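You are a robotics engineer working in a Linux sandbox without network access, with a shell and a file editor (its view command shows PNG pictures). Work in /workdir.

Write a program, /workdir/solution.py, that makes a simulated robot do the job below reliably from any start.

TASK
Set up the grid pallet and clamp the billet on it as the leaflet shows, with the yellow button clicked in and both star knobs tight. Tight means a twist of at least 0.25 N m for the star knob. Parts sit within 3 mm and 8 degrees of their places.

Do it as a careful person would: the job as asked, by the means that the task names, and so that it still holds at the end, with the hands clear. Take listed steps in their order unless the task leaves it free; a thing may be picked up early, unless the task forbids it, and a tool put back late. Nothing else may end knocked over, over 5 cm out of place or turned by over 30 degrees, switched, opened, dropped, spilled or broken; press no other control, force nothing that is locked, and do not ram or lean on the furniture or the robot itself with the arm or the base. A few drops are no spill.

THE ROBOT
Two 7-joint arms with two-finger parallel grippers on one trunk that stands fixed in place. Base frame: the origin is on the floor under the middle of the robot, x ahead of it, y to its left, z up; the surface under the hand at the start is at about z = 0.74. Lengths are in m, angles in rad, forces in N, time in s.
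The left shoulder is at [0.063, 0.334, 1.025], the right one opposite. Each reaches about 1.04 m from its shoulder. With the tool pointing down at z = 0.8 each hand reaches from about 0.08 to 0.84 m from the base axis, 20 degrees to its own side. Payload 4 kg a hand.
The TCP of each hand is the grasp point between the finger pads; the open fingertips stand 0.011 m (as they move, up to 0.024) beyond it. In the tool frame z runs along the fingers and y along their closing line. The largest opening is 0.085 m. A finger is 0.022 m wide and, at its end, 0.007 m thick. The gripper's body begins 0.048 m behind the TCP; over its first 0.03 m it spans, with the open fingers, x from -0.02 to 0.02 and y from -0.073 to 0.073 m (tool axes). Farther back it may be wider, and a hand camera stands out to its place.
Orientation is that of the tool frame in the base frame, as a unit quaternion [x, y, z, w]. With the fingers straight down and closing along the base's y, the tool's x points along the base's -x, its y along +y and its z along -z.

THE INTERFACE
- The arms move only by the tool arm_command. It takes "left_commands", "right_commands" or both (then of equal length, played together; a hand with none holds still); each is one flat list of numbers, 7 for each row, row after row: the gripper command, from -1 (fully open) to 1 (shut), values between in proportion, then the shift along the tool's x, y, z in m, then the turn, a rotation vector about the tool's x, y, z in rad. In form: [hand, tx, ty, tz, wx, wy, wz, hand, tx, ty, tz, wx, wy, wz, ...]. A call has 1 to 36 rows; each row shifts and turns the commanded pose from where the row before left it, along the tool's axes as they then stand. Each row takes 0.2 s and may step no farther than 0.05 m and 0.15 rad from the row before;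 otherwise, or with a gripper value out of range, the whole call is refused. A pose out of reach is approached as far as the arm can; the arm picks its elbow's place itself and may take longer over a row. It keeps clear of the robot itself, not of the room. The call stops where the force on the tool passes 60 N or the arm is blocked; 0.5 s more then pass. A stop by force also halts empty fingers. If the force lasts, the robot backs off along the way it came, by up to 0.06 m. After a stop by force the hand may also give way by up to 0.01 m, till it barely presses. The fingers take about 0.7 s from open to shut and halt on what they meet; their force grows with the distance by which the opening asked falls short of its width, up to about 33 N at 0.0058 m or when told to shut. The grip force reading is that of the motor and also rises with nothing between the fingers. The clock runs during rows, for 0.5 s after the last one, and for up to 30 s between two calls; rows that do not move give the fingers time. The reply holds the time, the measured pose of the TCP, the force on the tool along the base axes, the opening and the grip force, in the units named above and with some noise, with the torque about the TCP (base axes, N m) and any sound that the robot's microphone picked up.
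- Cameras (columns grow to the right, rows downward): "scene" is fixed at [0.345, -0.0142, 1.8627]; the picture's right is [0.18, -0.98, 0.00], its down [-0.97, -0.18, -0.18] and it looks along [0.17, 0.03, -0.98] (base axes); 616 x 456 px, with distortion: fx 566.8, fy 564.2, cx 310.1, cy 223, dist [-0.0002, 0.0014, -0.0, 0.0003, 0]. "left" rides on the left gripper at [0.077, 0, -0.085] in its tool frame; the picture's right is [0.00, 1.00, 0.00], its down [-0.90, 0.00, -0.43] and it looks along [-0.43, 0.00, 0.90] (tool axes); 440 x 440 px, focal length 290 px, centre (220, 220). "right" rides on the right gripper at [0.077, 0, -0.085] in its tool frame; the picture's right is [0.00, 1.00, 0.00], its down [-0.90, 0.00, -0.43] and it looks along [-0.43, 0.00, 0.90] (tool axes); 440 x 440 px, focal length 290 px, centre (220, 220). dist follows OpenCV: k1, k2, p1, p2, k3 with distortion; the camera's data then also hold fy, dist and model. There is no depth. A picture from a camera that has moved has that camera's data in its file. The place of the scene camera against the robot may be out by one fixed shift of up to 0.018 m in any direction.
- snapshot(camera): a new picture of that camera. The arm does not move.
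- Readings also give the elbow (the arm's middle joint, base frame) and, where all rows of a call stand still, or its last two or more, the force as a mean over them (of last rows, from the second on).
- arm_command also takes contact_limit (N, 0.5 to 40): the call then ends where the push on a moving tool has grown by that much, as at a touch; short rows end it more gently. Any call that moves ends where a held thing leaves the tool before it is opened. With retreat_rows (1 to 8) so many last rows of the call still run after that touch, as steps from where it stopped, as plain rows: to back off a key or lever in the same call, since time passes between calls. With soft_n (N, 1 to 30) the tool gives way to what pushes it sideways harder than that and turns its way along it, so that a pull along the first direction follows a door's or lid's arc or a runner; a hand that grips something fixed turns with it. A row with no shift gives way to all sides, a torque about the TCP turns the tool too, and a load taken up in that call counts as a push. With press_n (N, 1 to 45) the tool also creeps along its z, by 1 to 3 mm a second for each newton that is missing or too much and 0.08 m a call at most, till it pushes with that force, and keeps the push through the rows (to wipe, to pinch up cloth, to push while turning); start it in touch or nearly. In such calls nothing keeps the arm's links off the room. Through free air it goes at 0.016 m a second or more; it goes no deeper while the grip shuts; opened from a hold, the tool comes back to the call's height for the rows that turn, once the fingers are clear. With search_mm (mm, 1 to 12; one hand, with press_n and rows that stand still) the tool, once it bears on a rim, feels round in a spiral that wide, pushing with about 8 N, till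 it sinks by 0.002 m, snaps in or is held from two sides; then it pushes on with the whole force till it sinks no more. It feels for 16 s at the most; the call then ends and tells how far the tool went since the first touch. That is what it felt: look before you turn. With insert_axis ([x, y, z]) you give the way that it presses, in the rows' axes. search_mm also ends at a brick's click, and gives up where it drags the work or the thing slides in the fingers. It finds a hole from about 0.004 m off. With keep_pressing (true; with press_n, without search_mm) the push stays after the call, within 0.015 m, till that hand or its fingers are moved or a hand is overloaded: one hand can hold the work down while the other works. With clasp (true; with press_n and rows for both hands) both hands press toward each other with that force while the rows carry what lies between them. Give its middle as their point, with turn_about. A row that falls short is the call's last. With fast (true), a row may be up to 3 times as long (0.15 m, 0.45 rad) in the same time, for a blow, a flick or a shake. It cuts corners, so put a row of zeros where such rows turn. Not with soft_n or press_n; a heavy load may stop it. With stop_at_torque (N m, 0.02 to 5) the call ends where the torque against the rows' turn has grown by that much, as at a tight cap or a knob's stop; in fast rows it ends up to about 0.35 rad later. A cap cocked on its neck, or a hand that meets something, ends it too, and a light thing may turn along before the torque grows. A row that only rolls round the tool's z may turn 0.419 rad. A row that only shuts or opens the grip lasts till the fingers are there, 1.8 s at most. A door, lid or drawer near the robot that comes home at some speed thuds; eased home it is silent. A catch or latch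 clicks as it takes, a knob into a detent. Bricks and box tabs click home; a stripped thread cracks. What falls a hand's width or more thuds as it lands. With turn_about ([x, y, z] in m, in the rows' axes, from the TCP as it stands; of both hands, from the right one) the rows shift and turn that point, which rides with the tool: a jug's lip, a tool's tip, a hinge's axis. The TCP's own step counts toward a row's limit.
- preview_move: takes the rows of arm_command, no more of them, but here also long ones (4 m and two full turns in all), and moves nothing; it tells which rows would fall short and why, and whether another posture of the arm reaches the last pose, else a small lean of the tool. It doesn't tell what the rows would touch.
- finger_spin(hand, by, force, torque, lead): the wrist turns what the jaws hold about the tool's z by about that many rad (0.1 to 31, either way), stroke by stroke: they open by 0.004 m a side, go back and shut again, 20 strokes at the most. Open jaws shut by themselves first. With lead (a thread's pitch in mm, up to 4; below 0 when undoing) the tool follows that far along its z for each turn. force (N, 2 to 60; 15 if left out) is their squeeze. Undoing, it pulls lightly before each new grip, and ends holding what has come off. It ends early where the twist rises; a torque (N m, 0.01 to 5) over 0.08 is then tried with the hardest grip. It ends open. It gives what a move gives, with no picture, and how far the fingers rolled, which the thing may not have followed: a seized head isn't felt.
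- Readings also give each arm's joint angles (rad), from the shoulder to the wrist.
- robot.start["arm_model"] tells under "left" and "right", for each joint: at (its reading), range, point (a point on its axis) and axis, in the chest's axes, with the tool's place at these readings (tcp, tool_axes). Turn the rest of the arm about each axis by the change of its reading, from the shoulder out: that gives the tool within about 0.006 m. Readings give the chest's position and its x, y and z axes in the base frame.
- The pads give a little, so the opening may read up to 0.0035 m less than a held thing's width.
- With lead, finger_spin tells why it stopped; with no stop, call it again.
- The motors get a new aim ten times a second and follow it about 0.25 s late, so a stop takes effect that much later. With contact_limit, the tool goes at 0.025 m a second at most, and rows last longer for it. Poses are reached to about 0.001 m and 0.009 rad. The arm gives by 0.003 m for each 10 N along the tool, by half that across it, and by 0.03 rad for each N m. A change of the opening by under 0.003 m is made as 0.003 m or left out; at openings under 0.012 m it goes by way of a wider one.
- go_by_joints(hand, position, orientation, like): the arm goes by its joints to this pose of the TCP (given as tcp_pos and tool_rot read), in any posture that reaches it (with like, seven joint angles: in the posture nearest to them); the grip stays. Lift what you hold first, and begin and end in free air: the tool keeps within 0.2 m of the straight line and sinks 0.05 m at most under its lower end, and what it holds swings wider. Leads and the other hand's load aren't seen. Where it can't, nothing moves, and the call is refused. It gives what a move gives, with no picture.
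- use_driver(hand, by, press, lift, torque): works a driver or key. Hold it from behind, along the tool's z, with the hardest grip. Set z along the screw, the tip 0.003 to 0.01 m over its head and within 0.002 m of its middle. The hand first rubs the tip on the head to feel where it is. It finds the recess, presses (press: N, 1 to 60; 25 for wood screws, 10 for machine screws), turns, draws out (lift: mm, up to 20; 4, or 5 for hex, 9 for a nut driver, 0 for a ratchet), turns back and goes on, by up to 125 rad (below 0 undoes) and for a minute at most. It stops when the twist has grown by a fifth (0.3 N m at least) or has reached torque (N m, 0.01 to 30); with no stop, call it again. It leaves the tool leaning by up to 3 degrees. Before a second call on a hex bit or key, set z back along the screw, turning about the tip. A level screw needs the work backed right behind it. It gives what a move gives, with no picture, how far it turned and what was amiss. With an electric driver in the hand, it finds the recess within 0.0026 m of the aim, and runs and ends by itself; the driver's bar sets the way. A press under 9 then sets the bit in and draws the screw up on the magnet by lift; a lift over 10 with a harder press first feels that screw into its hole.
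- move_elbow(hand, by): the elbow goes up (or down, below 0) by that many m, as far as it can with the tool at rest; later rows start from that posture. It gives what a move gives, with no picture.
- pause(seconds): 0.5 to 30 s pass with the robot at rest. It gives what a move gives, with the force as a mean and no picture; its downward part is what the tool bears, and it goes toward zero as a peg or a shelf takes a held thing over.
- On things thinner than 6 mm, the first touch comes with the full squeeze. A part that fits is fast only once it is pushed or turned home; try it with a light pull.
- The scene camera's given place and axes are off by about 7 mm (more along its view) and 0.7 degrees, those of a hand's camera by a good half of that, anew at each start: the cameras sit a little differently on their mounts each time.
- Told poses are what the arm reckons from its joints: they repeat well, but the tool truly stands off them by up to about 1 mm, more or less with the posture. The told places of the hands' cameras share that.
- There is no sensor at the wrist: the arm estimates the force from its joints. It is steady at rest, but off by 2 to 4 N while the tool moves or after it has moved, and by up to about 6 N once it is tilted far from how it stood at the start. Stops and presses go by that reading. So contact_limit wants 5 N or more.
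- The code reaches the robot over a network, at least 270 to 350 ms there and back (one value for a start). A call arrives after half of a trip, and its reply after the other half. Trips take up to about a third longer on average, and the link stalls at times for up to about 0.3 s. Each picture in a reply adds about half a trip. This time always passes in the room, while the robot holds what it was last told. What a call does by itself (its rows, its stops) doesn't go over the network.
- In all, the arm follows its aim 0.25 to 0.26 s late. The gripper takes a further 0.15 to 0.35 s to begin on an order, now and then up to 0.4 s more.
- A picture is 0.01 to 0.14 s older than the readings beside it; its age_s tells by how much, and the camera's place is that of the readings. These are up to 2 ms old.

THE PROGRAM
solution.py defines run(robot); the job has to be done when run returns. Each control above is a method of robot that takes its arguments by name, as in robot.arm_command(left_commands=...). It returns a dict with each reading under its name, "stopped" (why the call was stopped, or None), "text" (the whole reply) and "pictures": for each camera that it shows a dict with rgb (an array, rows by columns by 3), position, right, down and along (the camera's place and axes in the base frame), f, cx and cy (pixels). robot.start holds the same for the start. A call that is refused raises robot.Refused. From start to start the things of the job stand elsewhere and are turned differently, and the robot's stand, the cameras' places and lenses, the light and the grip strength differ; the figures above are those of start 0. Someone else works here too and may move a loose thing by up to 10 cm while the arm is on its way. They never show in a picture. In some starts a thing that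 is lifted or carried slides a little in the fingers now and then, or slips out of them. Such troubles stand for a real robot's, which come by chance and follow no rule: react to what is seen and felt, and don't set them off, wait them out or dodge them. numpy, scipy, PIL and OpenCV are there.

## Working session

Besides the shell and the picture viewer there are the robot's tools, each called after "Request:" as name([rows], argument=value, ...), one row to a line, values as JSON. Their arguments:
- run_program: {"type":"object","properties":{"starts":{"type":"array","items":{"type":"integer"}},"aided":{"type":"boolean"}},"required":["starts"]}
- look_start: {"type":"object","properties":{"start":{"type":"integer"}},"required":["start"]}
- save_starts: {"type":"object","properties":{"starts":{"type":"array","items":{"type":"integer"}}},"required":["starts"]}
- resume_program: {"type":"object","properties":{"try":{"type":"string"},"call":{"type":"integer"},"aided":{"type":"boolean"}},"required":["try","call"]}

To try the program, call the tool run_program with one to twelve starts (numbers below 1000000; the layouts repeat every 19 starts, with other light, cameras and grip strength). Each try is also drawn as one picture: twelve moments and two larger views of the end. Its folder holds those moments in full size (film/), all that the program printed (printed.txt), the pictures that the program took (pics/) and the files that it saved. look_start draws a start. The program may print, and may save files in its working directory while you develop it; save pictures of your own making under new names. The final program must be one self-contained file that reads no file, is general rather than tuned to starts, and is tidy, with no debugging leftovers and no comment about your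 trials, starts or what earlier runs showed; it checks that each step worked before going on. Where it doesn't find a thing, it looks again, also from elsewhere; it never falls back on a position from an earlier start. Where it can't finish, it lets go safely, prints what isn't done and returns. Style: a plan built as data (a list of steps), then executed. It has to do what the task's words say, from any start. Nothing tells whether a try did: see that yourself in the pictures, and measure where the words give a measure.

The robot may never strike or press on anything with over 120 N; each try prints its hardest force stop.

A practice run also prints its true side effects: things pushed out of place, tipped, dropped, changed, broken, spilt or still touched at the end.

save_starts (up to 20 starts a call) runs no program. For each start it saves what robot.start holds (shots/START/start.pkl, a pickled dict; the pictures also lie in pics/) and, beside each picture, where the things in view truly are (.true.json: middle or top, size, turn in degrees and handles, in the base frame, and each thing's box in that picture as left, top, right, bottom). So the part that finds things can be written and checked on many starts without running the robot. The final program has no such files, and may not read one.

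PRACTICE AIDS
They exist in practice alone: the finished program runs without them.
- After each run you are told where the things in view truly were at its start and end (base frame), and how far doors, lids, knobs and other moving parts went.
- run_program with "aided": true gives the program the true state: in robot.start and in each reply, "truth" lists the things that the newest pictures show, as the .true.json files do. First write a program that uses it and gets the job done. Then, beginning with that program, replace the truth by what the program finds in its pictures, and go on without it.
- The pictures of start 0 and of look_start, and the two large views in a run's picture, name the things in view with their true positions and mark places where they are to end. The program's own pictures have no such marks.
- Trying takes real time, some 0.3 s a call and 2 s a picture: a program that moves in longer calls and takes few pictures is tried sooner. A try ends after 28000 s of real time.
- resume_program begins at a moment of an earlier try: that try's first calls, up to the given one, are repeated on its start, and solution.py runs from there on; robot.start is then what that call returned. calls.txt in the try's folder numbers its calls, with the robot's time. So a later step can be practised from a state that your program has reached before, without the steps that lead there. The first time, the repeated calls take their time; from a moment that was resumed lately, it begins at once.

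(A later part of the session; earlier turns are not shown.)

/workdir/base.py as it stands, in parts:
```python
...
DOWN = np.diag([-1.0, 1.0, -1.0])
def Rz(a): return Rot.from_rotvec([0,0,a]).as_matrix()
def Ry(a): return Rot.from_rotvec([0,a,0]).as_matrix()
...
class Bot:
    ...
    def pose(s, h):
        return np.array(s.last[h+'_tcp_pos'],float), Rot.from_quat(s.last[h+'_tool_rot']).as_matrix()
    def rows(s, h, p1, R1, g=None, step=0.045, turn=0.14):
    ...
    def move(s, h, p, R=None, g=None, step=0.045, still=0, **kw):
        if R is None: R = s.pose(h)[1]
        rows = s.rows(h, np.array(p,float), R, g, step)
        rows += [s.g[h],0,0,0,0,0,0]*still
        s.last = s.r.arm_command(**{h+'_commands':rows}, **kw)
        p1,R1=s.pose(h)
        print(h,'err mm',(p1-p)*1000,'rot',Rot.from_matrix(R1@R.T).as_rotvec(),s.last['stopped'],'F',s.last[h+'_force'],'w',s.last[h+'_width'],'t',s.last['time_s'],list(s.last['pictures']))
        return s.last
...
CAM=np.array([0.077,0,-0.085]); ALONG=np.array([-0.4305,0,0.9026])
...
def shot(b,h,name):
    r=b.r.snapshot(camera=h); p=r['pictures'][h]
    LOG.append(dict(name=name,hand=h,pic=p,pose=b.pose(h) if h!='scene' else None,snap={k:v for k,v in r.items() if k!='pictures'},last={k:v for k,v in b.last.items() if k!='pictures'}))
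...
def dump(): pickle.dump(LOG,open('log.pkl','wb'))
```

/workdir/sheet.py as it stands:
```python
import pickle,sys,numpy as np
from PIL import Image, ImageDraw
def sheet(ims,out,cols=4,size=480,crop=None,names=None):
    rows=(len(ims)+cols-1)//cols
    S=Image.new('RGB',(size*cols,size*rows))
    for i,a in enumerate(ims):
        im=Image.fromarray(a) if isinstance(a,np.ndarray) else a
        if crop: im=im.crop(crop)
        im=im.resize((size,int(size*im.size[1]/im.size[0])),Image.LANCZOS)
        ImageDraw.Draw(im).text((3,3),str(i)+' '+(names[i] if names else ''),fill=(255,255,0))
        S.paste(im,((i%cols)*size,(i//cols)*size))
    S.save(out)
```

View /workdir/v/a.png

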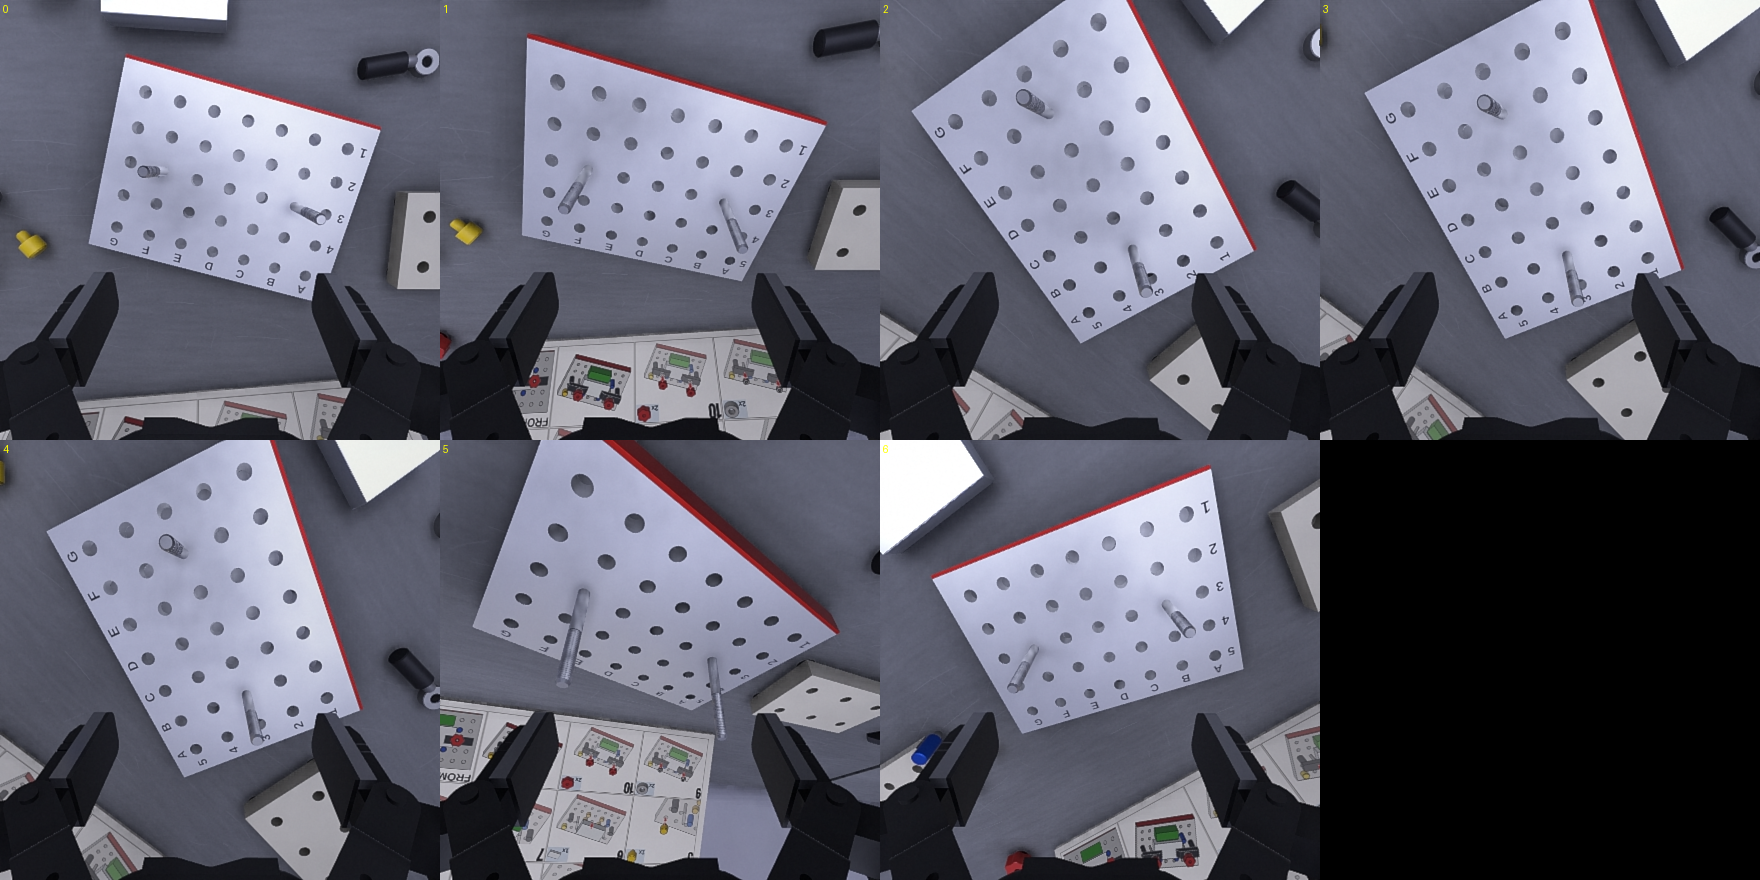

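View /workdir/v/b.png

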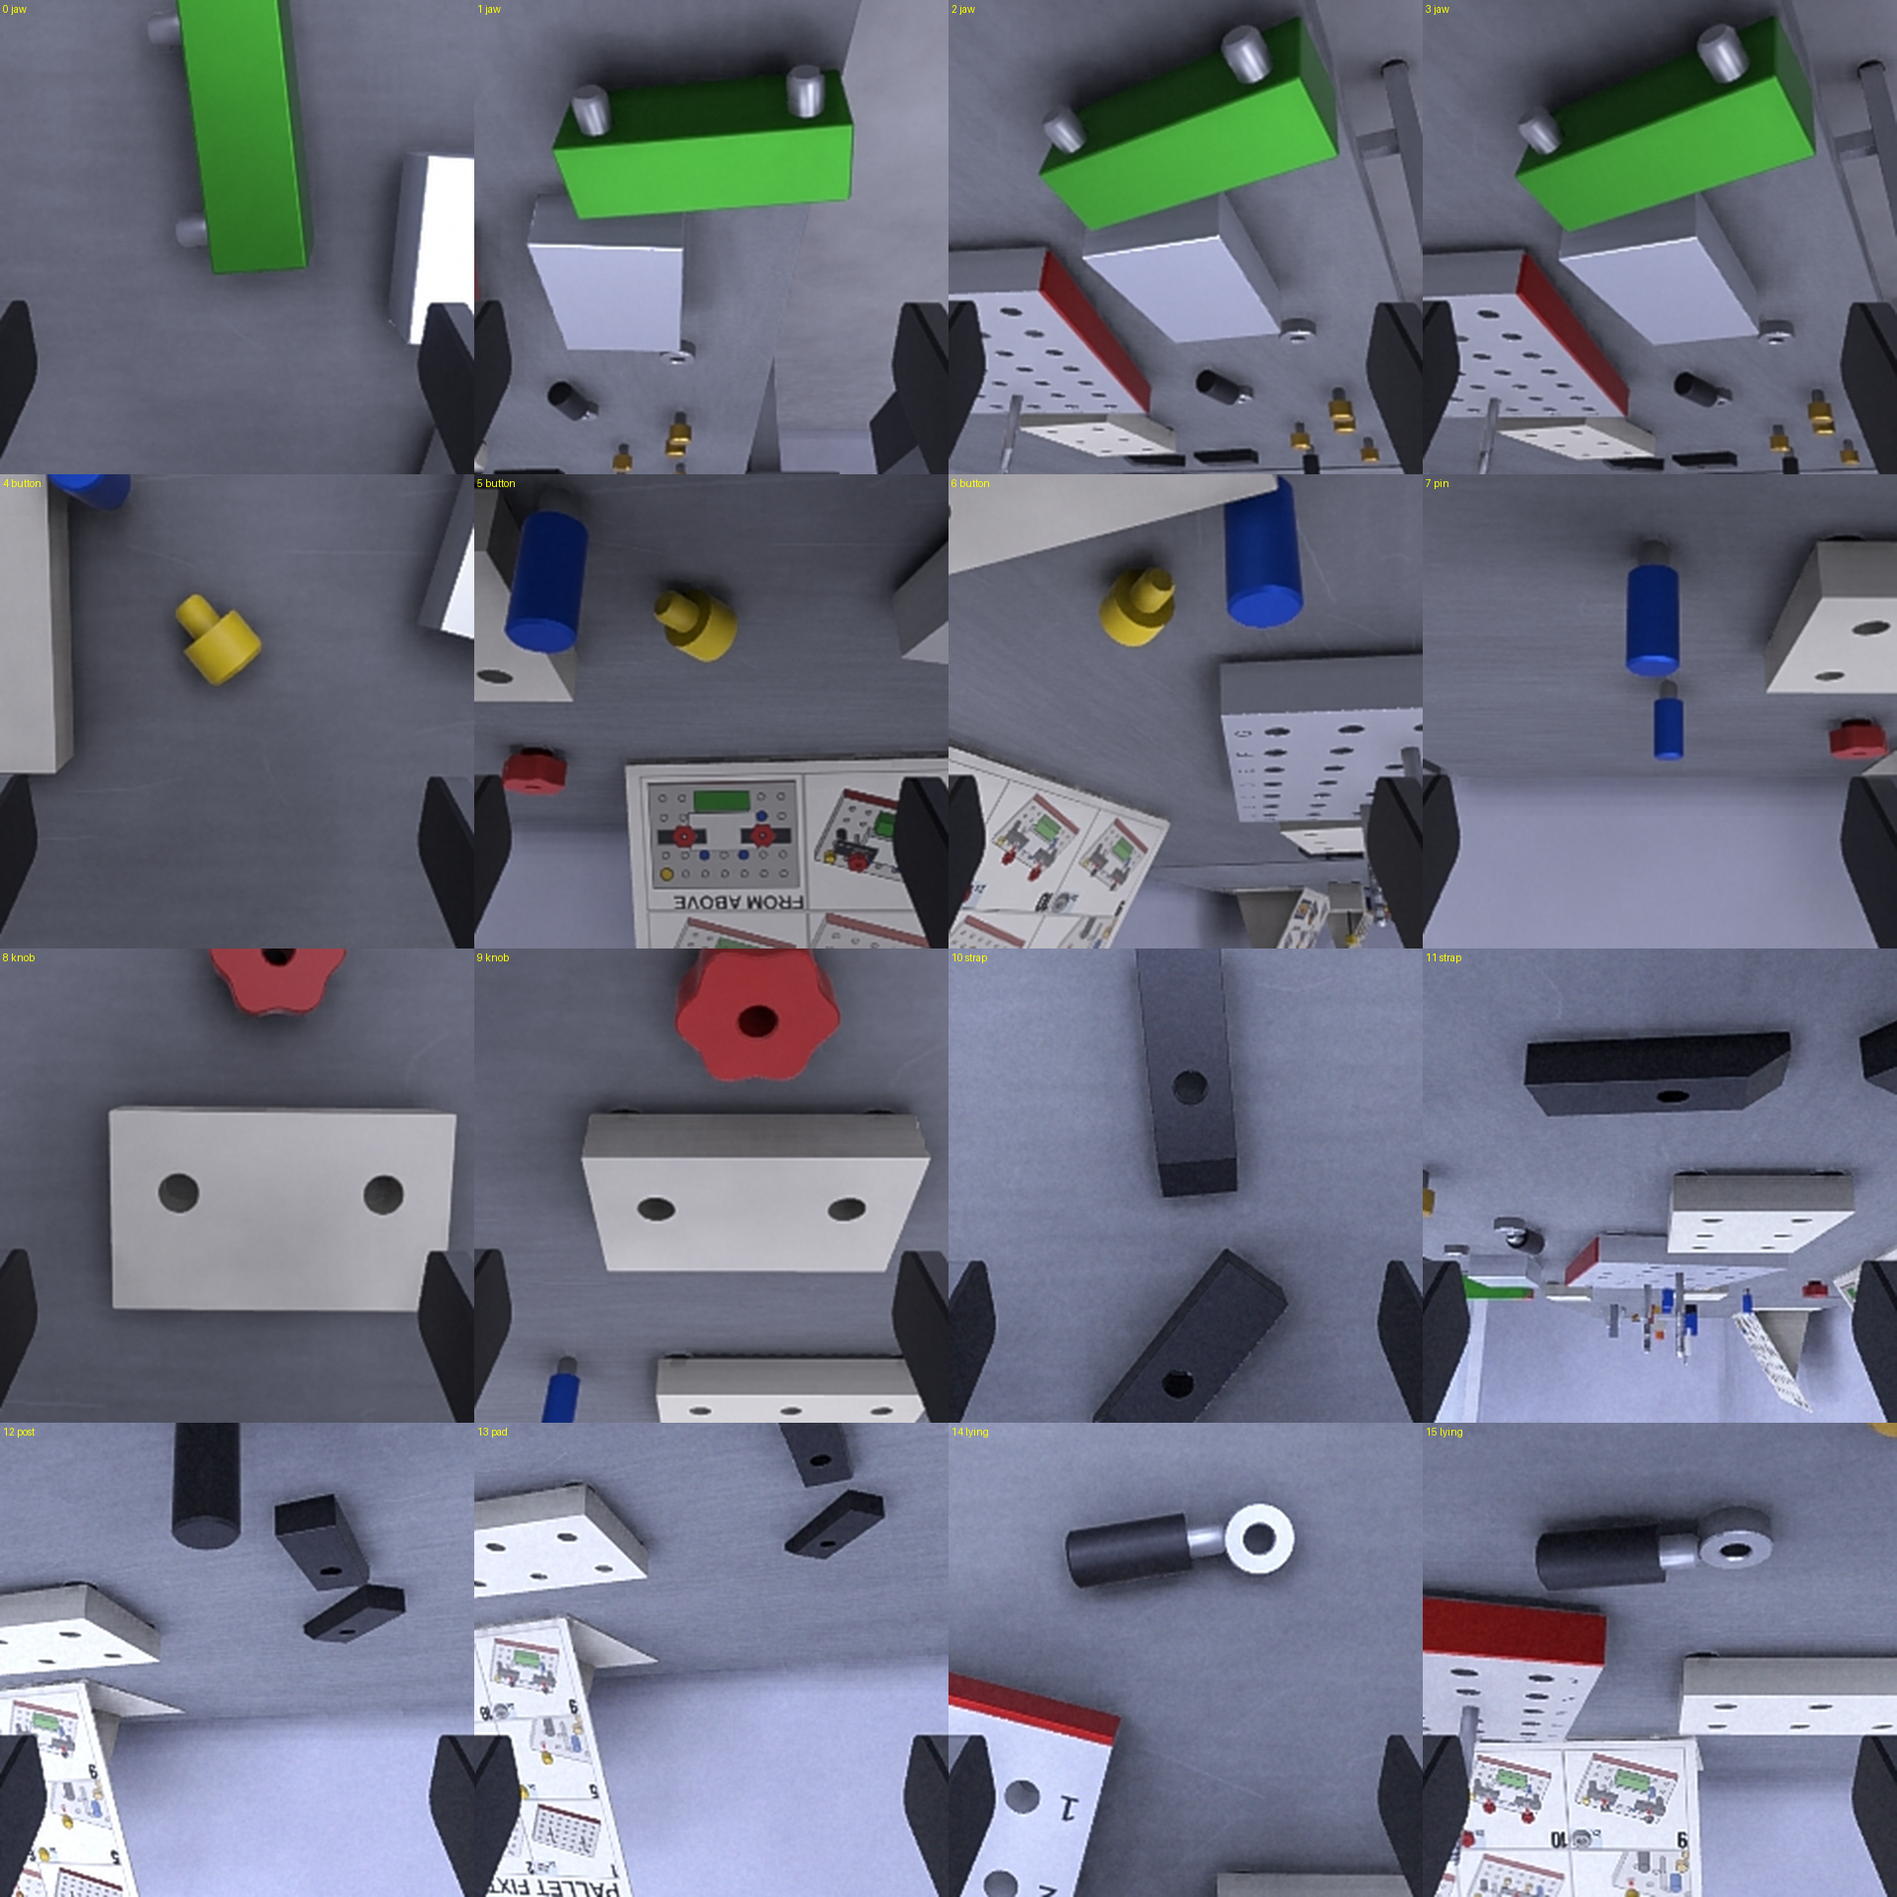

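```bash
cd /workdir; cat > cal0.py <<'EOF'
from base import *
from scipy.optimize import least_squares
from scipy.ndimage import map_coordinates
from sheet import sheet
def T(R,p): M=np.eye(4); M[:3,:3]=R; M[:3,3]=p; return M
def camT(p): 
    R=np.array([p['right'],p['down'],p['along']]).T; R=Rot.from_matrix(R).as_matrix(); return T(R,p['position'])
def proj(C,p,X):
    x=(X-C[:3,3])@C[:3,:3]; return x[...,:2]/x[...,2:]*p['f']+[p['cx'],p['cy']]
def D(v): return T(Rot.from_rotvec(v[3:6]).as_matrix(),v[:3])
def samp(g,uv): return map_coordinates(g,[uv[...,1],uv[...,0]],order=1,mode='nearest')
L=pickle.load(open('runs/005_start0/log.pkl','rb'))
for l in L[:3]+L[-2:]:
    p,R=l['pose']; print(np.linalg.inv(T(R,p))@camT(l['pic']), l['pic']['f'], l['pic'].keys()); print(l['snap'].keys())
V=L[:7]
H=np.array([[i-3,j-2,0] for i in range(7) for j in range(5) if not(j==2 and i in(1,5))],float)
def holes(x): return (H*x[4])@Rz(x[3]).T+x[:3]
x=np.array([0.5715,0.009,0.76,np.radians(-105),0.03,0,0,0,0,0,0])
ang=np.arange(24)*np.pi/12; U=np.stack([np.cos(ang),np.sin(ang),0*ang],1)
for it,w in enumerate([0.008,0.004,0.002,0.0015,0.0015]):
    obs=[]
    for vi,l in enumerate(V):
        g=l['pic']['rgb'].astype(float).mean(2); C=camT(l['pic'])@D(x[5:11])
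        for hi,h in enumerate(holes(x)):
            c=h.copy()
            if it<2:
                o=np.array([[a,b,0] for a in np.linspace(-w,w,21) for b in np.linspace(-w,w,21)])
                s=(samp(g,proj(C,l['pic'],h+o[:,None]+U*0.0065))-samp(g,proj(C,l['pic'],h+o[:,None]+U*0.004)))
                c=h+o[np.minimum(s,40).mean(1).argmax()]
            r=0.0053+np.linspace(-.002,.002,41)
            uv=proj(C,l['pic'],c+U[:,None]*r[None,:,None])
            if uv.min()<2 or uv.max()>437: continue
            s=samp(g,uv); d=np.diff(s,axis=1)
            lo=s[:,:8].mean(1); hi_=s[:,-8:].mean(1)
            if (hi_-lo).min()<12 or hi_.std()>8: continue
            re=r[-1]-((s-lo[:,None])/(hi_-lo)[:,None]).clip(0,1).sum(1)*1e-4+0.5e-4
            A=np.c_[U[:,:2],np.ones(24)]; q=np.linalg.lstsq(A,re,rcond=None)[0]
            if np.std(A@q-re)>0.0003: continue
            obs.append((vi,hi,proj(C,l['pic'],c+[q[0],q[1],0]),q[2]))
    def res(x,fix):
        x=x.copy()
        if fix: x[4]=0.03
        hh=holes(x); Cs=[camT(l['pic'])@D(x[5:11]) for l in V]
        return np.concatenate([proj(Cs[v],V[v]['pic'],hh[h])-uv for v,h,uv,_ in obs]+[x[5:8]/0.004*0.1])
    x2=least_squares(res,x,args=(0,),loss='soft_l1',x_scale=1e-3).x
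    s=least_squares(res,x,args=(1,),loss='soft_l1',x_scale=1e-3); x=s.x; x[4]=.03
    print(len(obs),np.sqrt(np.mean(s.fun**2)),x*1000,x2[[2,4]]*1000,np.median([o[3] for o in obs]))
R_=s.fun[:-3].reshape(-1,2)
for v in range(7):
    m=np.array([o[0]==v for o in obs]); print(v,m.sum(),R_[m].mean(0),R_[m].std(0))
np.save('cal0.npy',x)
EOF
python3 cal0.py
```

```text
[[ 0.0005 -0.9026 -0.4305  0.0775]
 [ 1.      0.0002  0.0009  0.    ]
 [-0.0007 -0.4305  0.9026 -0.0835]
 [ 0.      0.      0.      1.    ]] 290.2 dict_keys(['position', 'right', 'down', 'along', 'f', 'cx', 'cy', 'age_s', 'rgb'])
dict_keys(['stopped', 'text', 'taken'])
[[ 0.0007 -0.9024 -0.4308  0.0779]
 [ 1.     -0.0001  0.0018  0.0004]
 [-0.0016 -0.4308  0.9024 -0.0838]
 [ 0.      0.      0.      1.    ]] 290.2 dict_keys(['position', 'right', 'down', 'along', 'f', 'cx', 'cy', 'age_s', 'rgb'])
dict_keys(['stopped', 'text', 'taken'])
[[ 0.0015 -0.9023 -0.431   0.0776]
 [ 1.      0.0013  0.0007  0.0007]
 [-0.     -0.431   0.9023 -0.0839]
 [ 0.      0.      0.      1.    ]] 290.2 dict_keys(['position', 'right', 'down', 'along', 'f', 'cx', 'cy', 'age_s', 'rgb'])
dict_keys(['stopped', 'text', 'taken'])
[[ 0.0021 -0.903  -0.4297  0.0763]
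 [ 1.      0.0019  0.0009  0.0005]
 [ 0.     -0.4297  0.903  -0.0845]
 [ 0.      0.      0.      1.    ]] 290.2 dict_keys(['position', 'right', 'down', 'along', 'f', 'cx', 'cy', 'age_s', 'rgb'])
dict_keys(['stopped', 'text', 'taken'])
[[-0.0004 -0.9017 -0.4323  0.0771]
 [ 1.     -0.0011  0.0014  0.0002]
 [-0.0017 -0.4323  0.9017 -0.0838]
 [ 0.      0.      0.      1.    ]] 290.2 dict_keys(['position', 'right', 'down', 'along', 'f', 'cx', 'cy', 'age_s', 'rgb'])
dict_keys(['stopped', 'text', 'taken'])
205 0.15558188371868562 [  570.2144     9.3295   765.1613 -1826.3379    30.         2.0896    -0.168     -6.5946     7.5886     1.461     -4.546 ] [765.1582  30.0826] 0.005193922369459729
212 0.15419222949776784 [  570.1863     9.3149   765.1277 -1827.0805    30.         2.1548    -0.1732    -6.5766     7.6126     1.0758    -3.7658] [765.1283  30.0601] 0.005183947100819023
220 0.14841817268826754 [  570.2364     9.3584   765.2433 -1826.2523    30.         2.1739     0.0398    -6.6027     8.3638     1.2177    -4.7208] [765.2459  30.0591] 0.005222785319373921
220 0.1487813261345164 [  570.2334     9.362    765.2618 -1826.0742    30.         2.1698     0.0808    -6.6144     8.5086     1.27      -4.876 ] [765.2643  30.0561] 0.005221839940148762
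220 0.1488419559753457 [  570.2333     9.3625   765.2634 -1826.0584    30.         2.1699     0.0842    -6.6153     8.5207     1.2733    -4.8922] [765.2658  30.0557] 0.005221803369216016
0 32 [0.1959 0.1649] [0.0856 0.0471]
1 31 [-0.0249  0.0778] [0.0535 0.0722]
2 32 [0.0896 0.1443] [0.0668 0.0739]
3 32 [-0.0233  0.0099] [0.0658 0.0546]
4 32 [-0.0405 -0.2703] [0.067  0.0792]
5 30 [-0.018  -0.0075] [0.1501 0.0771]
6 31 [-0.1769 -0.1146] [0.0674 0.0995]
```

```bash
cd /workdir; cat > k0.py <<'EOF'
from base import *
for s in (0,16):
  d=pickle.load(open(f'shots/{s}/start.pkl','rb'))
  for h in ('left','right'):
    m=d['arm_model'][h]; P=np.array(m['point']);A=np.array(m['axis']);A/=np.linalg.norm(A,axis=1)[:,None];q=-np.array(m['at'])
    R=np.eye(3);t=np.zeros(3)
    for i in range(7):
        print(h,i,R@P[i]+t,R@A[i])
        r=Rot.from_rotvec(A[i]*q[i]).as_matrix(); t=t+R@(P[i]-r@P[i]); R=R@r
    print('tcp',R@m['tcp']+t,(R@np.array(m['tool_axes']).T).T.ravel())
EOF
python3 k0.py
```

```text
left 0 [ 0.06    0.33   -0.1284] [ 0.  0. -1.]
left 1 [0.06   0.3353 0.    ] [0. 1. 0.]
left 2 [0.06   0.3417 0.2104] [ 0.0001 -0.      1.    ]
left 3 [0.06   0.3354 0.4208] [ 0.  1. -0.]
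left 4 [0.0601 0.329  0.6292] [0.0001 0.     1.    ]
left 5 [0.0601 0.3288 0.7351] [0.0001 1.     0.    ]
left 6 [0.0601 0.3286 0.9026] [0.0002 0.     1.    ]
tcp [0.0602 0.3287 1.0446] [-1.      0.0001  0.0002 -0.0001 -1.      0.      0.0002  0.      1.    ]
right 0 [ 0.06   -0.33   -0.1284] [0. 0. 1.]
right 1 [ 0.06   -0.3354  0.    ] [0. 1. 0.]
right 2 [ 0.0599 -0.3418  0.2104] [ 0.0001  0.0001 -1.    ]
right 3 [ 0.0599 -0.3354  0.4207] [-0.  1. -0.]
right 4 [ 0.0599 -0.3291  0.6292] [ 0.  0. -1.]
right 5 [ 0.0599 -0.3289  0.7352] [-0.  1.  0.]
right 6 [ 0.0599 -0.3288  0.9027] [-0.      0.0001 -1.    ]
tcp [ 0.0598 -0.3288  1.0447] [-1.      0.      0.     -0.     -1.     -0.0001  0.     -0.0001  1.    ]
left 0 [ 0.06    0.33   -0.1284] [ 0.  0. -1.]
left 1 [0.06   0.3354 0.    ] [0. 1. 0.]
left 2 [0.06   0.3418 0.2104] [0. 0. 1.]
left 3 [0.0601 0.3354 0.4208] [-0.      1.     -0.0001]
left 4 [0.0602 0.329  0.6292] [ 0. -0.  1.]
left 5 [0.0601 0.3288 0.7351] [-0.  1. -0.]
left 6 [0.0601 0.3287 0.9026] [0. 0. 1.]
tcp [0.06   0.3286 1.0446] [-1. -0.  0.  0. -1.  0.  0.  0.  1.]
right 0 [ 0.06   -0.33   -0.1284] [0. 0. 1.]
right 1 [ 0.06   -0.3354  0.    ] [-0.0001  1.      0.    ]
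right 2 [ 0.06   -0.3417  0.2104] [-0.0001  0.0001 -1.    ]
right 3 [ 0.06   -0.3355  0.4207] [0. 1. 0.]
right 4 [ 0.06   -0.3291  0.6292] [-0.0001 -0.     -1.    ]
right 5 [ 0.06   -0.3289  0.7351] [-0.  1. -0.]
right 6 [ 0.06   -0.3287  0.9025] [-0.0001 -0.     -1.    ]
tcp [ 0.06   -0.3287  1.0446] [-1.     -0.0001  0.0001  0.0001 -1.      0.      0.0001  0.      1.    ]
```

```bash
cd /workdir; cat > kin.py <<'EOF'
SHOULDER={'left':np.array([0.06,0.33,1.0247]),'right':np.array([0.06,-0.33,1.0247])}
SIGNS={'left':np.array([-1,1,1,1,1,1,1.]),'right':np.array([1,1,-1,1,-1,1,-1.])}
L1,L2,L3=0.4208,0.3143,0.3095
def rz(a):
    a=np.asarray(a,float); c,s,o,i=np.cos(a),np.sin(a),np.zeros_like(a),np.ones_like(a)
    return np.stack([c,-s,o,s,c,o,o,o,i],-1).reshape(a.shape+(3,3))
def ry(a):
    a=np.asarray(a,float); c,s,o,i=np.cos(a),np.sin(a),np.zeros_like(a),np.ones_like(a)
    return np.stack([c,o,s,o,i,o,-s,o,c],-1).reshape(a.shape+(3,3))
def unit(v): return v/np.maximum(np.linalg.norm(v,axis=-1,keepdims=True),1e-12)
def ik(h,p,R,sw,flip=False):
    w=p-L3*R[...,2]-SHOULDER[h]; d=np.linalg.norm(w,axis=-1); n=w/d[...,None]
    a=np.arccos(np.clip((L1**2+d**2-L2**2)/(2*L1*d),-1,1))
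    up=unit(np.array([0,0,1.])-n*n[...,2:]); side=np.cross(n,up)
    sw=np.asarray(sw)[...,None]; e=up*np.cos(sw)+side*np.sin(sw)
    u=n*np.cos(a)[...,None]+e*np.sin(a)[...,None]; ax=np.cross(e,n)
    t4=np.arccos(np.clip((d**2-L1**2-L2**2)/(2*L1*L2),-1,1))+0*u[...,0]
    R3=np.stack([np.cross(ax,u),ax,u],-1)
    s=np.where(R3[...,2,0]<=0,1.,-1.)
    t1=np.arctan2(s*u[...,1],s*u[...,0]); t2=s*np.arccos(u[...,2]); t3=np.arctan2(s*R3[...,2,1],-s*R3[...,2,0])
    return t1,t2,t3,t4,R3
def ikfull(h,p,R,sw,flip=False):
    t1,t2,t3,t4,R3=ik(h,p,R,sw)
    M=rz(t1)@ry(t2)@rz(t3)
    if abs(t3)>2: pass
    W=np.swapaxes(R3@ry(t4),-1,-2)@R*np.array([-1,-1,1.])
    s=-1. if flip else 1.
    t6=s*np.arccos(np.clip(W[...,2,2],-1,1)); t5=np.arctan2(s*W[...,1,2],s*W[...,0,2]); t7=np.arctan2(s*W[...,2,1],-s*W[...,2,0])
    q=np.array([t1,t2,t3,t4,t5,t6,t7])
    if abs(t3)>np.pi/2 or abs(t1)>2.2:
        q[0]-=np.pi*np.sign(t1); q[1]*=-1; q[2]-=np.pi*np.sign(t3)
    return q*SIGNS[h]
def fk(h,q):
    t=q*SIGNS[h]; R=rz(t[0])@ry(t[1])@rz(t[2]); e=SHOULDER[h]+L1*R[:,2]; R=R@ry(t[3]); w=e+L2*R[:,2]
    R=R@rz(t[4])@ry(t[5])@rz(t[6])*np.array([-1,-1,1.]); return w+L3*R[:,2],R,e
def swivel(h,p,R,e):
    n=unit(p-L3*R[:,2]-SHOULDER[h]); up=unit(np.array([0,0,1.])-n*n[2]); e=np.array(e)-SHOULDER[h]
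    return np.arctan2(e@np.cross(n,up),e@up)
EOF
cat > e1.py <<'EOF'
import time
def info(b,h,tag):
    p,R=b.pose(h); print('  ',tag,'t',b.last['time_s'],'q',np.array(b.last[h+'_joint angles']),'sw %.2f'%swivel(h,p,R,b.last[h+'_elbow']),p,b.last['stopped'])
def gj(b,h,p,R,sw=0,flip=False):
    p=np.array(p,float); q=ikfull(h,p,R,sw,flip); print('gj',h,p,q); t=time.time()
    try: b.last=b.r.go_by_joints(hand=h,position=list(p),orientation=list(Rot.from_matrix(R).as_quat()),like=list(q))
    except b.r.Refused as e: print('REFUSED',e)
    info(b,h,'real %.1f'%(time.time()-t))
def run(robot):
    b=Bot(robot)
    F=Rz(np.pi)@DOWN
    gj(b,'right',[0.5,-0.25,1.0],F); print(b.last['text'])
    gj(b,'left',[0.45,0.35,1.0],F)
    h='right'
    for i in range(2):
        b.last=robot.arm_command(right_commands=[-1,0,0,0,0,0,0]*2); info(b,h,'still')
    for i in range(6):
        b.last=robot.arm_command(right_commands=[-1,0,0.0002,0,0,0,0]+[-1,0,0,0,0,0,0]); info(b,h,'y+0.2')
    for i in range(4):
        b.last=robot.arm_command(right_commands=[-1,0,-0.0002,0,0,0,0]+[-1,0,0,0,0,0,0]); info(b,h,'y-0.2')
    b.move(h,[0.6,-0.1,0.95],F); info(b,h,'mv')
    print(robot.preview_move(right_commands=b.rows(h,np.array([0.8,0.1,0.9]),F)))
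    print(robot.preview_move(right_commands=b.rows(h,np.array([0.5,-0.1,0.9]),F)))
    print(robot.preview_move(right_commands=[-1,0,0,0,0,0,4.5]))
    for yaw in (2.0,1.0,2.5,4,5.3):
        b.move(h,[0.55,-0.2,0.93],Rz(yaw)@DOWN); info(b,h,'yaw %.1f'%yaw)
    b.move(h,[0.55,-0.2,0.93],F); info(b,h,'F')
    for t in (0.5,1.0,-0.5):
        b.move(h,[0.55,-0.2,0.9],Rz(np.pi)@Ry(t)@DOWN); info(b,h,'tilt %.1f'%t)
    for yaw in (2.2,4.7):
        b.move(h,[0.55,-0.2,0.9],Rz(yaw)@Ry(1.0)@DOWN); info(b,h,'tilt 1 yaw %.1f'%yaw)
    gj(b,h,[0.5,0.0,0.95],F)
    # left camera looks at the right gripper from the side
    R=Rz(-np.pi/2)@Ry(-1.0)@DOWN
    for d in (0.3,):
        gj(b,'left',np.array([0.53,0,1.02])-d*(R@ALONG)-R@CAM,R); shot(b,'left','side')
    b.move(h,[0.5,0.0,0.95],Rz(np.pi/2)@DOWN,still=2); shot(b,'left','front open')
    for g in (0.0,0.5,1):
        b.move(h,[0.5,0.0,0.95],Rz(np.pi/2)@DOWN,g=g,still=6); shot(b,'left','front %.1f'%g); shot(b,'right','own')
    gj(b,'left',[0.45,0.35,1.0],F)
    b.move(h,[0.68,-0.12,0.9],F); b.move(h,[0.68,-0.12,0.775],F,still=2)
    b.move(h,[0.68,-0.12,0.75],F,step=0.002,contact_limit=5); print(b.last['text'])
    b.last=robot.pause(seconds=0.5); print(b.last['text'])
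    b.move(h,[0.68,-0.12,0.9],F)
    b.move(h,[0.555,0.0,0.9],F);b.move(h,[0.555,0.0,0.8],F,still=2)
    b.move(h,[0.555,0.0,0.78],F,step=0.001,contact_limit=5)
    b.last=robot.pause(seconds=0.5); print(b.last['right_tcp_pos'],b.last['right_force'])
    b.move(h,[0.555,0.0,0.9],F)
    dump()
EOF
cat base.py kin.py e1.py > solution.py; cat base.py kin.py > /tmp/k.py; cat >> /tmp/k.py <<'EOF'
d=pickle.load(open('shots/0/start.pkl','rb'))
for h in ('left','right'):
    q=np.array(d[h+'_joint angles']); p,R,e=fk(h,q); print(p,d[h+'_tcp_pos'],e); print(q,ikfull(h,p,R,swivel(h,p,R,e)))
EOF
python3 /tmp/k.py
```

```text
[0.4884 0.3855 1.0381] [0.5006, 0.385, 1.0324] [0.2277 0.2153 1.3932]
[ 0.6    0.504  1.157  1.515 -0.463  1.424 -2.562] [ 0.6    0.504  1.157  1.515 -0.463  1.424 -2.562]
[ 0.5409 -0.0873  0.9972] [0.5354, -0.0889, 1.0012] [ 0.3049 -0.2872  1.3642]
[ 0.173  0.632 -0.562  1.21   0.328  1.386  2.436] [ 0.173  0.632 -0.562  1.21   0.328  1.386  2.436]
```

Request:
run_program(starts=[0])

```text
start 0: the program ran to its end; ended at 123 s after 54 calls; force stops 0; side effects: none; picture: runs/006_start0/film.png
truly, at the start (base frame, m): grid pallet middle [0.57, 0.009, 0.788], turned -105.0 degrees; rest pad middle [0.444, 0.309, 0.751], turned -152.0 degrees; rest pad middle [0.385, 0.203, 0.751], turned 70.0 degrees; rest pad middle [0.391, 0.249, 0.751], turned -21.0 degrees; rest pad middle [0.393, 0.394, 0.751], turned 76.0 degrees; stop pin middle [0.581, -0.217, 0.76], turned 178.0 degrees; stop pin middle [0.719, -0.412, 0.76], turned 161.0 degrees; stop pin middle [0.582, -0.419, 0.76], turned -60.0 degrees; heel post middle [0.463, 0.148, 0.749], turned 9.0 degrees; heel post middle [0.46, 0.418, 0.764], turned -143.0 degrees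; aluminium billet middle [0.403, -0.045, 0.752], turned -93.0 degrees; side jaw middle [0.363, -0.151, 0.755], turned 7.0 degrees; strap clamp middle [0.661, 0.434, 0.747], turned 143.0 degrees; thick washer middle [0.381, 0.06, 0.744], turned 60.0 degrees; strap clamp middle [0.567, 0.435, 0.747], turned -175.0 degrees; thick washer middle [0.46, 0.182, 0.744], turned 54.0 degrees
truly, at the end (base frame, m): grid pallet middle [0.57, 0.009, 0.788], turned -105.0 degrees; rest pad middle [0.444, 0.309, 0.751], turned -152.0 degrees; rest pad middle [0.385, 0.203, 0.751], turned 70.0 degrees; rest pad middle [0.391, 0.249, 0.751], turned -21.0 degrees; rest pad middle [0.393, 0.394, 0.751], turned 76.0 degrees; stop pin middle [0.581, -0.217, 0.76], turned 178.0 degrees; stop pin middle [0.719, -0.412, 0.76], turned 161.0 degrees; stop pin middle [0.582, -0.419, 0.76], turned -60.0 degrees; heel post middle [0.463, 0.148, 0.749], turned 9.0 degrees; heel post middle [0.46, 0.418, 0.764], turned -143.0 degrees; aluminium billet middle [0.403, -0.045, 0.752], turned -93.0 degrees; side jaw middle [0.363, -0.151, 0.755], turned 7.0 degrees; strap clamp middle [0.661, 0.434, 0.747], turned 143.0 degrees; thick washer middle [0.381, 0.06, 0.744], turned 60.0 degrees; strap clamp middle [0.567, 0.435, 0.747], turned -175.0 degrees; thick washer middle [0.46, 0.182, 0.744], turned 54.0 degrees
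line, as far along as the tool got F [-0.6, 0.4, 0.9] w 0.0 t 110.8 []
time_s: 110.8
left_tcp_pos: [0.4497, 0.3497, 0.9999]
left_tool_rot: [1.0, 0.003, 0.001, -0.001]
left_force: [-1.0, 0.6, 0.7]
left_ft_torque: [-0.17, -0.11, 0.06]
left_width: 0.0851
left_gripper_force: 0.0
left_joint angles: [-0.059, 0.241, -0.007, 1.735, 0.003, 1.162, 0.045]
left_elbow: [0.16, 0.3409, 1.4332]
right_tcp_pos: [0.6805, -0.1196, 0.7644]
right_tool_rot: [1.0, -0.002, 0.0, 0.0]
right_force: [-0.6, 0.4, 0.9]
right_ft_torque: [-0.09, -0.01, 0.0]
right_width: 0.0
right_gripper_force: 26.5
right_joint angles: [0.323, 1.098, -0.003, 0.942, 0.003, 1.1, -0.33]
right_elbow: [0.4168, -0.216, 1.2159]
right joints allow a turn about the tool's z of: [3.142, -3.84]
chest position: [-0.0001, -0.0001, 1.0247]
chest axes: [[1.0, 0.0, 0.0], [0.0, 1.0, 0.0], [0.0, 0.0, 1.0]]
stopped in row 9 (right hand): the force on the tool changed by as much as was asked; the commanded pose now lies on the row's line, as far along as the tool got
time_s: 112.2
left_tcp_pos: [0.4497, 0.3497, 0.9999]
left_tool_rot: [1.0, 0.003, 0.001, -0.001]
left_force: [-1.0, 0.6, 0.8]
left_mean force: [-1.03, 0.59, 0.75]
left_ft_torque: [-0.17, -0.1, 0.05]
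left_width: 0.0851
left_gripper_force: 0.1
left_joint angles: [-0.059, 0.241, -0.007, 1.735, 0.003, 1.162, 0.045]
left_elbow: [0.16, 0.3409, 1.4332]
right_tcp_pos: [0.6807, -0.1195, 0.7644]
right_tool_rot: [1.0, -0.002, 0.001, 0.0]
right_force: [-0.3, 0.5, 0.3]
right_mean force: [-0.31, 0.52, 0.3]
right_ft_torque: [-0.08, -0.03, -0.01]
right_width: 0.0
right_gripper_force: 26.1
right_joint angles: [0.323, 1.098, -0.003, 0.942, 0.003, 1.1, -0.33]
right_elbow: [0.4168, -0.216, 1.2159]
chest position: [-0.0001, -0.0001, 1.0247]
chest axes: [[1.0, 0.0, 0.0], [0.0, 1.0, 0.0], [0.0, 0.0, 1.0]]
right err mm [-1.1 -0.2  0.3] rot [ 0.002 -0.004  0.006] None F [-1.8, 1.2, -1.7] w 0.0 t 113.8 []
right err mm [ 0.1 -0.4  0.2] rot [ 0.002 -0.     0.004] None F [-1.6, -0.2, -1.0] w 0.0 t 115.6 []
right err mm [ 0.1 -0.3 -0.2] rot [-0.002  0.006 -0.006] None F [-1.3, -0.2, 0.1] w 0.0 t 117.5 []
right err mm [ 0.5  0.4 13.3] rot [-0.002  0.006 -0.006] stopped in row 9 (right hand): the force on the tool changed by as much as was asked; the commanded pose now lies on the row's line, as far along as the tool got F [-2.3, 0.9, 0.1] w 0.0 t 120.1 []
[0.5557, 0.0003, 0.7936] [-2.2, 0.7, 0.1]
right err mm [-1.1 -0.1 -0.6] rot [ 0.004 -0.008  0.004] None F [-1.7, 1.3, -1.5] w 0.0 t 122.9 []
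```

```bash
cd /workdir; grep -v "^left_\|^chest" runs/006_start0/printed.txt; python3 -c "
from sheet import *
L=pickle.load(open('runs/006_start0/log.pkl','rb'))
sheet([l['pic']['rgb'] for l in L],'v/a.png',4,490,names=[l['name'] for l in L])"
```

```text
gj right [ 0.5  -0.25  1.  ] [ 0.1799  0.3694  0.      1.5509 -0.      1.2213 -0.1799]
   real 7.2 t 8.4 q [ 0.201  0.37   0.035  1.55  -0.016  1.223 -0.161] sw 0.01 [ 0.5    -0.2499  0.9999] None
time_s: 8.4
right_tcp_pos: [0.5, -0.2499, 0.9999]
right_tool_rot: [1.0, 0.001, -0.001, -0.001]
right_force: [-0.4, 0.1, -0.7]
right_ft_torque: [-0.07, 0.0, -0.08]
right_width: 0.0851
right_gripper_force: 0.1
right_joint angles: [0.201, 0.37, 0.035, 1.55, -0.016, 1.223, -0.161]
right_elbow: [0.2101, -0.305, 1.417]
gj left [0.45 0.35 1.  ] [-0.0512  0.2437  0.      1.7312  0.      1.1667  0.0512]
   real 9.2 t 16.9 q [-0.033  0.243  0.03   1.731 -0.01   1.168  0.068] sw -0.01 [0.45   0.3498 0.9998] None
   still t 18.2 q [ 0.201  0.37   0.035  1.55  -0.016  1.223 -0.161] sw 0.01 [ 0.5    -0.2499  0.9998] None
   still t 19.5 q [ 0.201  0.37   0.035  1.55  -0.016  1.223 -0.161] sw 0.01 [ 0.5    -0.2499  0.9998] None
   y+0.2 t 20.7 q [ 0.201  0.37   0.035  1.55  -0.016  1.223 -0.161] sw 0.01 [ 0.5    -0.2499  0.9998] None
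   y+0.2 t 22.0 q [ 0.201  0.37   0.035  1.55  -0.016  1.223 -0.161] sw 0.01 [ 0.5    -0.2499  0.9998] None
   y+0.2 t 23.2 q [ 0.197  0.37   0.035  1.55  -0.016  1.223 -0.159] sw 0.01 [ 0.5002 -0.251   0.9996] None
   y+0.2 t 24.5 q [ 0.199  0.37   0.035  1.55  -0.016  1.223 -0.159] sw 0.01 [ 0.5002 -0.2509  0.9996] None
   y+0.2 t 25.8 q [ 0.199  0.37   0.035  1.55  -0.016  1.223 -0.159] sw 0.01 [ 0.5002 -0.251   0.9996] None
   y+0.2 t 27.0 q [ 0.199  0.37   0.035  1.55  -0.016  1.223 -0.159] sw 0.01 [ 0.5002 -0.251   0.9996] None
   y-0.2 t 28.3 q [ 0.199  0.37   0.035  1.55  -0.016  1.223 -0.159] sw 0.01 [ 0.5002 -0.251   0.9996] None
   y-0.2 t 29.6 q [ 0.199  0.37   0.035  1.55  -0.016  1.223 -0.159] sw 0.01 [ 0.5002 -0.251   0.9996] None
   y-0.2 t 30.8 q [ 0.199  0.37   0.035  1.55  -0.016  1.223 -0.159] sw 0.01 [ 0.5002 -0.251   0.9996] None
   y-0.2 t 32.0 q [ 0.199  0.37   0.035  1.55  -0.016  1.223 -0.159] sw 0.01 [ 0.5002 -0.251   0.9996] None
right err mm [0.  1.2 0.7] rot [-0.    -0.002  0.   ] None F [-0.6, 1.4, -0.1] w 0.0851 t 33.9 []
   mv t 33.9 q [ 0.412  0.735  0.021  1.082 -0.012  1.325 -0.394] sw 0.02 [ 0.6    -0.0988  0.9507] None
{'stopped': None, 'text': 'right hand would fall short: row 4, 5, 6, 7 (row 4: joint 4 at its end (1 is at the shoulder); short by 0.036 m and 0.0 rad; no clear posture reaches the last pose from here)', 'right hand would fall short': 'row 4, 5, 6, 7 (row 4: joint 4 at its end (1 is at the shoulder); short by 0.036 m and 0.0 rad; no clear posture reaches the last pose from here)', 'pictures': {}}
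{'stopped': None, 'text': 'every row is in reach', 'every row is in reach': '', 'pictures': {}}
{'stopped': None, 'text': 'right hand would fall short: row 1 (row 1: joint 6, 7 at its end (1 is at the shoulder); short by 0.001 m and 1.152 rad; another posture of the arm reaches the last pose)', 'right hand would fall short': 'row 1 (row 1: joint 6, 7 at its end (1 is at the shoulder); short by 0.001 m and 1.152 rad; another posture of the arm reaches the last pose)', 'pictures': {}}
right err mm [-0.2 -0.4  0.4] rot [ 0.0001 -0.0072 -0.0017] None F [-0.8, 1.4, -1.4] w 0.0851 t 37.6 []
   yaw 2.0 t 37.6 q [ 0.442  0.567  0.3    1.485 -0.178  1.11  -1.251] sw -0.15 [ 0.5498 -0.2004  0.9304] None
right err mm [-0.3  0.  -0.8] rot [-0.0002  0.0045 -0.0056] None F [0.1, 1.0, -0.4] w 0.0851 t 40.1 []
   yaw 1.0 t 40.1 q [ 0.574  0.602  0.525  1.477 -0.316  1.154 -2.142] sw -0.29 [ 0.5497 -0.2     0.9292] None
right err mm [ 0.   0.  -0.4] rot [0.    0.    0.005] None F [-1.6, 0.4, -0.3] w 0.0851 t 43.1 []
   yaw 2.5 t 43.1 q [ 0.346  0.565  0.145  1.471 -0.087  1.11  -0.822] sw -0.06 [ 0.55   -0.2     0.9296] None
right err mm [ 0.1 -0.5 -0.4] rot [-0.0035  0.0028  0.0063] None F [-0.9, 1.5, -0.2] w 0.0851 t 46.2 []
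   yaw 4.0 t 46.2 q [ 0.119  0.585 -0.227  1.457  0.141  1.121  0.492] sw 0.16 [ 0.5501 -0.2005  0.9296] None
right err mm [0.1 0.4 0.9] rot [-0.0019 -0.0035 -0.0067] None F [-0.5, 1.0, -0.8] w 0.0851 t 49.1 []
   yaw 5.3 t 49.1 q [-0.066  0.634 -0.552  1.454  0.349  1.15   1.613] sw 0.37 [ 0.5501 -0.1996  0.9309] None
right err mm [ 0.1 -0.3 -1.4] rot [ 0.006 -0.002 -0.004] None F [-1.0, 0.8, 0.6] w 0.0851 t 53.2 []
   F t 53.2 q [ 0.246  0.565 -0.01   1.475  0.     1.098 -0.26 ] sw 0.03 [ 0.5501 -0.2003  0.9286] None
right err mm [0.4 0.2 1.1] rot [ 0.0005  0.0028 -0.0019] None F [-1.9, 2.2, 0.4] w 0.0851 t 55.0 []
   tilt 0.5 t 55.0 q [ 0.548  0.4    0.246  2.046  0.279  0.244 -0.599] sw -0.08 [ 0.5504 -0.1998  0.9011] None
right err mm [ 0.   0.5 -0.8] rot [-0.0021  0.0056  0.008 ] None F [-1.9, 2.0, 1.4] w 0.0851 t 57.0 []
   tilt 1.0 t 57.0 q [ 1.138  0.723  0.894  2.477  0.019 -0.733 -0.661] sw -0.53 [ 0.55   -0.1995  0.8992] None
right err mm [-0.5 -0.7  0.6] rot [-0.0024 -0.0071 -0.0014] None F [0.2, 0.1, 0.2] w 0.0851 t 60.6 []
   tilt -0.5 t 60.6 q [ 0.166  0.976 -0.089  0.883 -0.037  1.766 -0.236] sw 0.12 [ 0.5495 -0.2007  0.9006] None
right err mm [0.6 0.8 0.1] rot [-0.0007  0.0008 -0.0006] None F [-2.2, 1.9, -0.8] w 0.0851 t 64.2 []
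   tilt 1 yaw 2.2 t 64.2 q [ 1.248  0.895  0.745  1.756  0.611  0.833 -2.1  ] sw -0.54 [ 0.5506 -0.1992  0.9001] None
right err mm [0.1 0.5 0. ] rot [-0.0031 -0.0009  0.0022] None F [-3.5, 0.9, 1.2] w 0.0851 t 70.3 []
   tilt 1 yaw 4.7 t 70.3 q [ 0.211  0.951  0.805  1.665  1.759 -1.765 -0.503] sw -0.61 [ 0.5501 -0.1995  0.9   ] None
gj right [0.5  0.   0.95] [ 0.6435  0.6439 -0.      1.2565  0.      1.2412 -0.6435]
   real 10.3 t 79.9 q [ 0.634  0.642 -0.024  1.26   0.021  1.236 -0.661] sw 0.04 [0.4996 0.0007 0.9495] None
gj left [0.53   0.1845 1.0765] [-0.2398  0.5127 -0.      1.5473 -0.9611  1.4933 -1.0354]
   real 5.0 t 84.1 q [-0.241  0.515  0.007  1.548 -0.965  1.499 -1.028] sw -0.02 [0.5303 0.185  1.0766] None
right err mm [ 0.3  0.3 -0.2] rot [0.0057 0.0057 0.0057] None F [-0.4, 1.2, -1.4] w 0.0851 t 88.3 []
right err mm [-0.3 -0.4  0.1] rot [-0.0014  0.0042 -0.0028] None F [-0.5, 1.6, -1.3] w 0.0428 t 91.1 []
right err mm [-0.4 -0.5  0. ] rot [-0.     -0.0028 -0.0028] None F [-0.9, 1.8, -1.6] w 0.0209 t 94.4 []
right err mm [0.4 0.8 0.4] rot [-0.     -0.0028 -0.0028] None F [-0.8, 1.5, -1.4] w 0.0 t 97.7 []
gj left [0.45 0.35 1.  ] [-0.0512  0.2437  0.      1.7312  0.      1.1667  0.0512]
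   real 4.9 t 102.9 q [-0.059  0.241 -0.009  1.735  0.003  1.162  0.047] sw -0.02 [0.4499 0.3496 1.0002] None
right err mm [ 0.2  0.4 -1. ] rot [-0.002  0.006  0.006] None F [-0.8, 1.1, 0.3] w 0.0 t 106.3 []
right err mm [ 0.9  0.4 -0.1] rot [ 0.     0.    -0.004] None F [0.0, 0.7, 0.0] w 0.0 t 108.2 []
right err mm [ 0.5  0.4 14.4] rot [ 0.     0.    -0.004] stopped in row 9 (right hand): the force on the tool changed by as much as was asked; the commanded pose now lies on the row's line, as far along as the tool got F [-0.6, 0.4, 0.9] w 0.0 t 110.8 []
time_s: 110.8
right_tcp_pos: [0.6805, -0.1196, 0.7644]
right_tool_rot: [1.0, -0.002, 0.0, 0.0]
right_force: [-0.6, 0.4, 0.9]
right_ft_torque: [-0.09, -0.01, 0.0]
right_width: 0.0
right_gripper_force: 26.5
right_joint angles: [0.323, 1.098, -0.003, 0.942, 0.003, 1.1, -0.33]
right_elbow: [0.4168, -0.216, 1.2159]
right joints allow a turn about the tool's z of: [3.142, -3.84]
stopped in row 9 (right hand): the force on the tool changed by as much as was asked; the commanded pose now lies on the row's line, as far along as the tool got
time_s: 112.2
right_tcp_pos: [0.6807, -0.1195, 0.7644]
right_tool_rot: [1.0, -0.002, 0.001, 0.0]
right_force: [-0.3, 0.5, 0.3]
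right_mean force: [-0.31, 0.52, 0.3]
right_ft_torque: [-0.08, -0.03, -0.01]
right_width: 0.0
right_gripper_force: 26.1
right_joint angles: [0.323, 1.098, -0.003, 0.942, 0.003, 1.1, -0.33]
right_elbow: [0.4168, -0.216, 1.2159]
right err mm [-1.1 -0.2  0.3] rot [ 0.002 -0.004  0.006] None F [-1.8, 1.2, -1.7] w 0.0 t 113.8 []
right err mm [ 0.1 -0.4  0.2] rot [ 0.002 -0.     0.004] None F [-1.6, -0.2, -1.0] w 0.0 t 115.6 []
right err mm [ 0.1 -0.3 -0.2] rot [-0.002  0.006 -0.006] None F [-1.3, -0.2, 0.1] w 0.0 t 117.5 []
right err mm [ 0.5  0.4 13.3] rot [-0.002  0.006 -0.006] stopped in row 9 (right hand): the force on the tool changed by as much as was asked; the commanded pose now lies on the row's line, as far along as the tool got F [-2.3, 0.9, 0.1] w 0.0 t 120.1 []
[0.5557, 0.0003, 0.7936] [-2.2, 0.7, 0.1]
right err mm [-1.1 -0.1 -0.6] rot [ 0.004 -0.008  0.004] None F [-1.7, 1.3, -1.5] w 0.0 t 122.9 []
```

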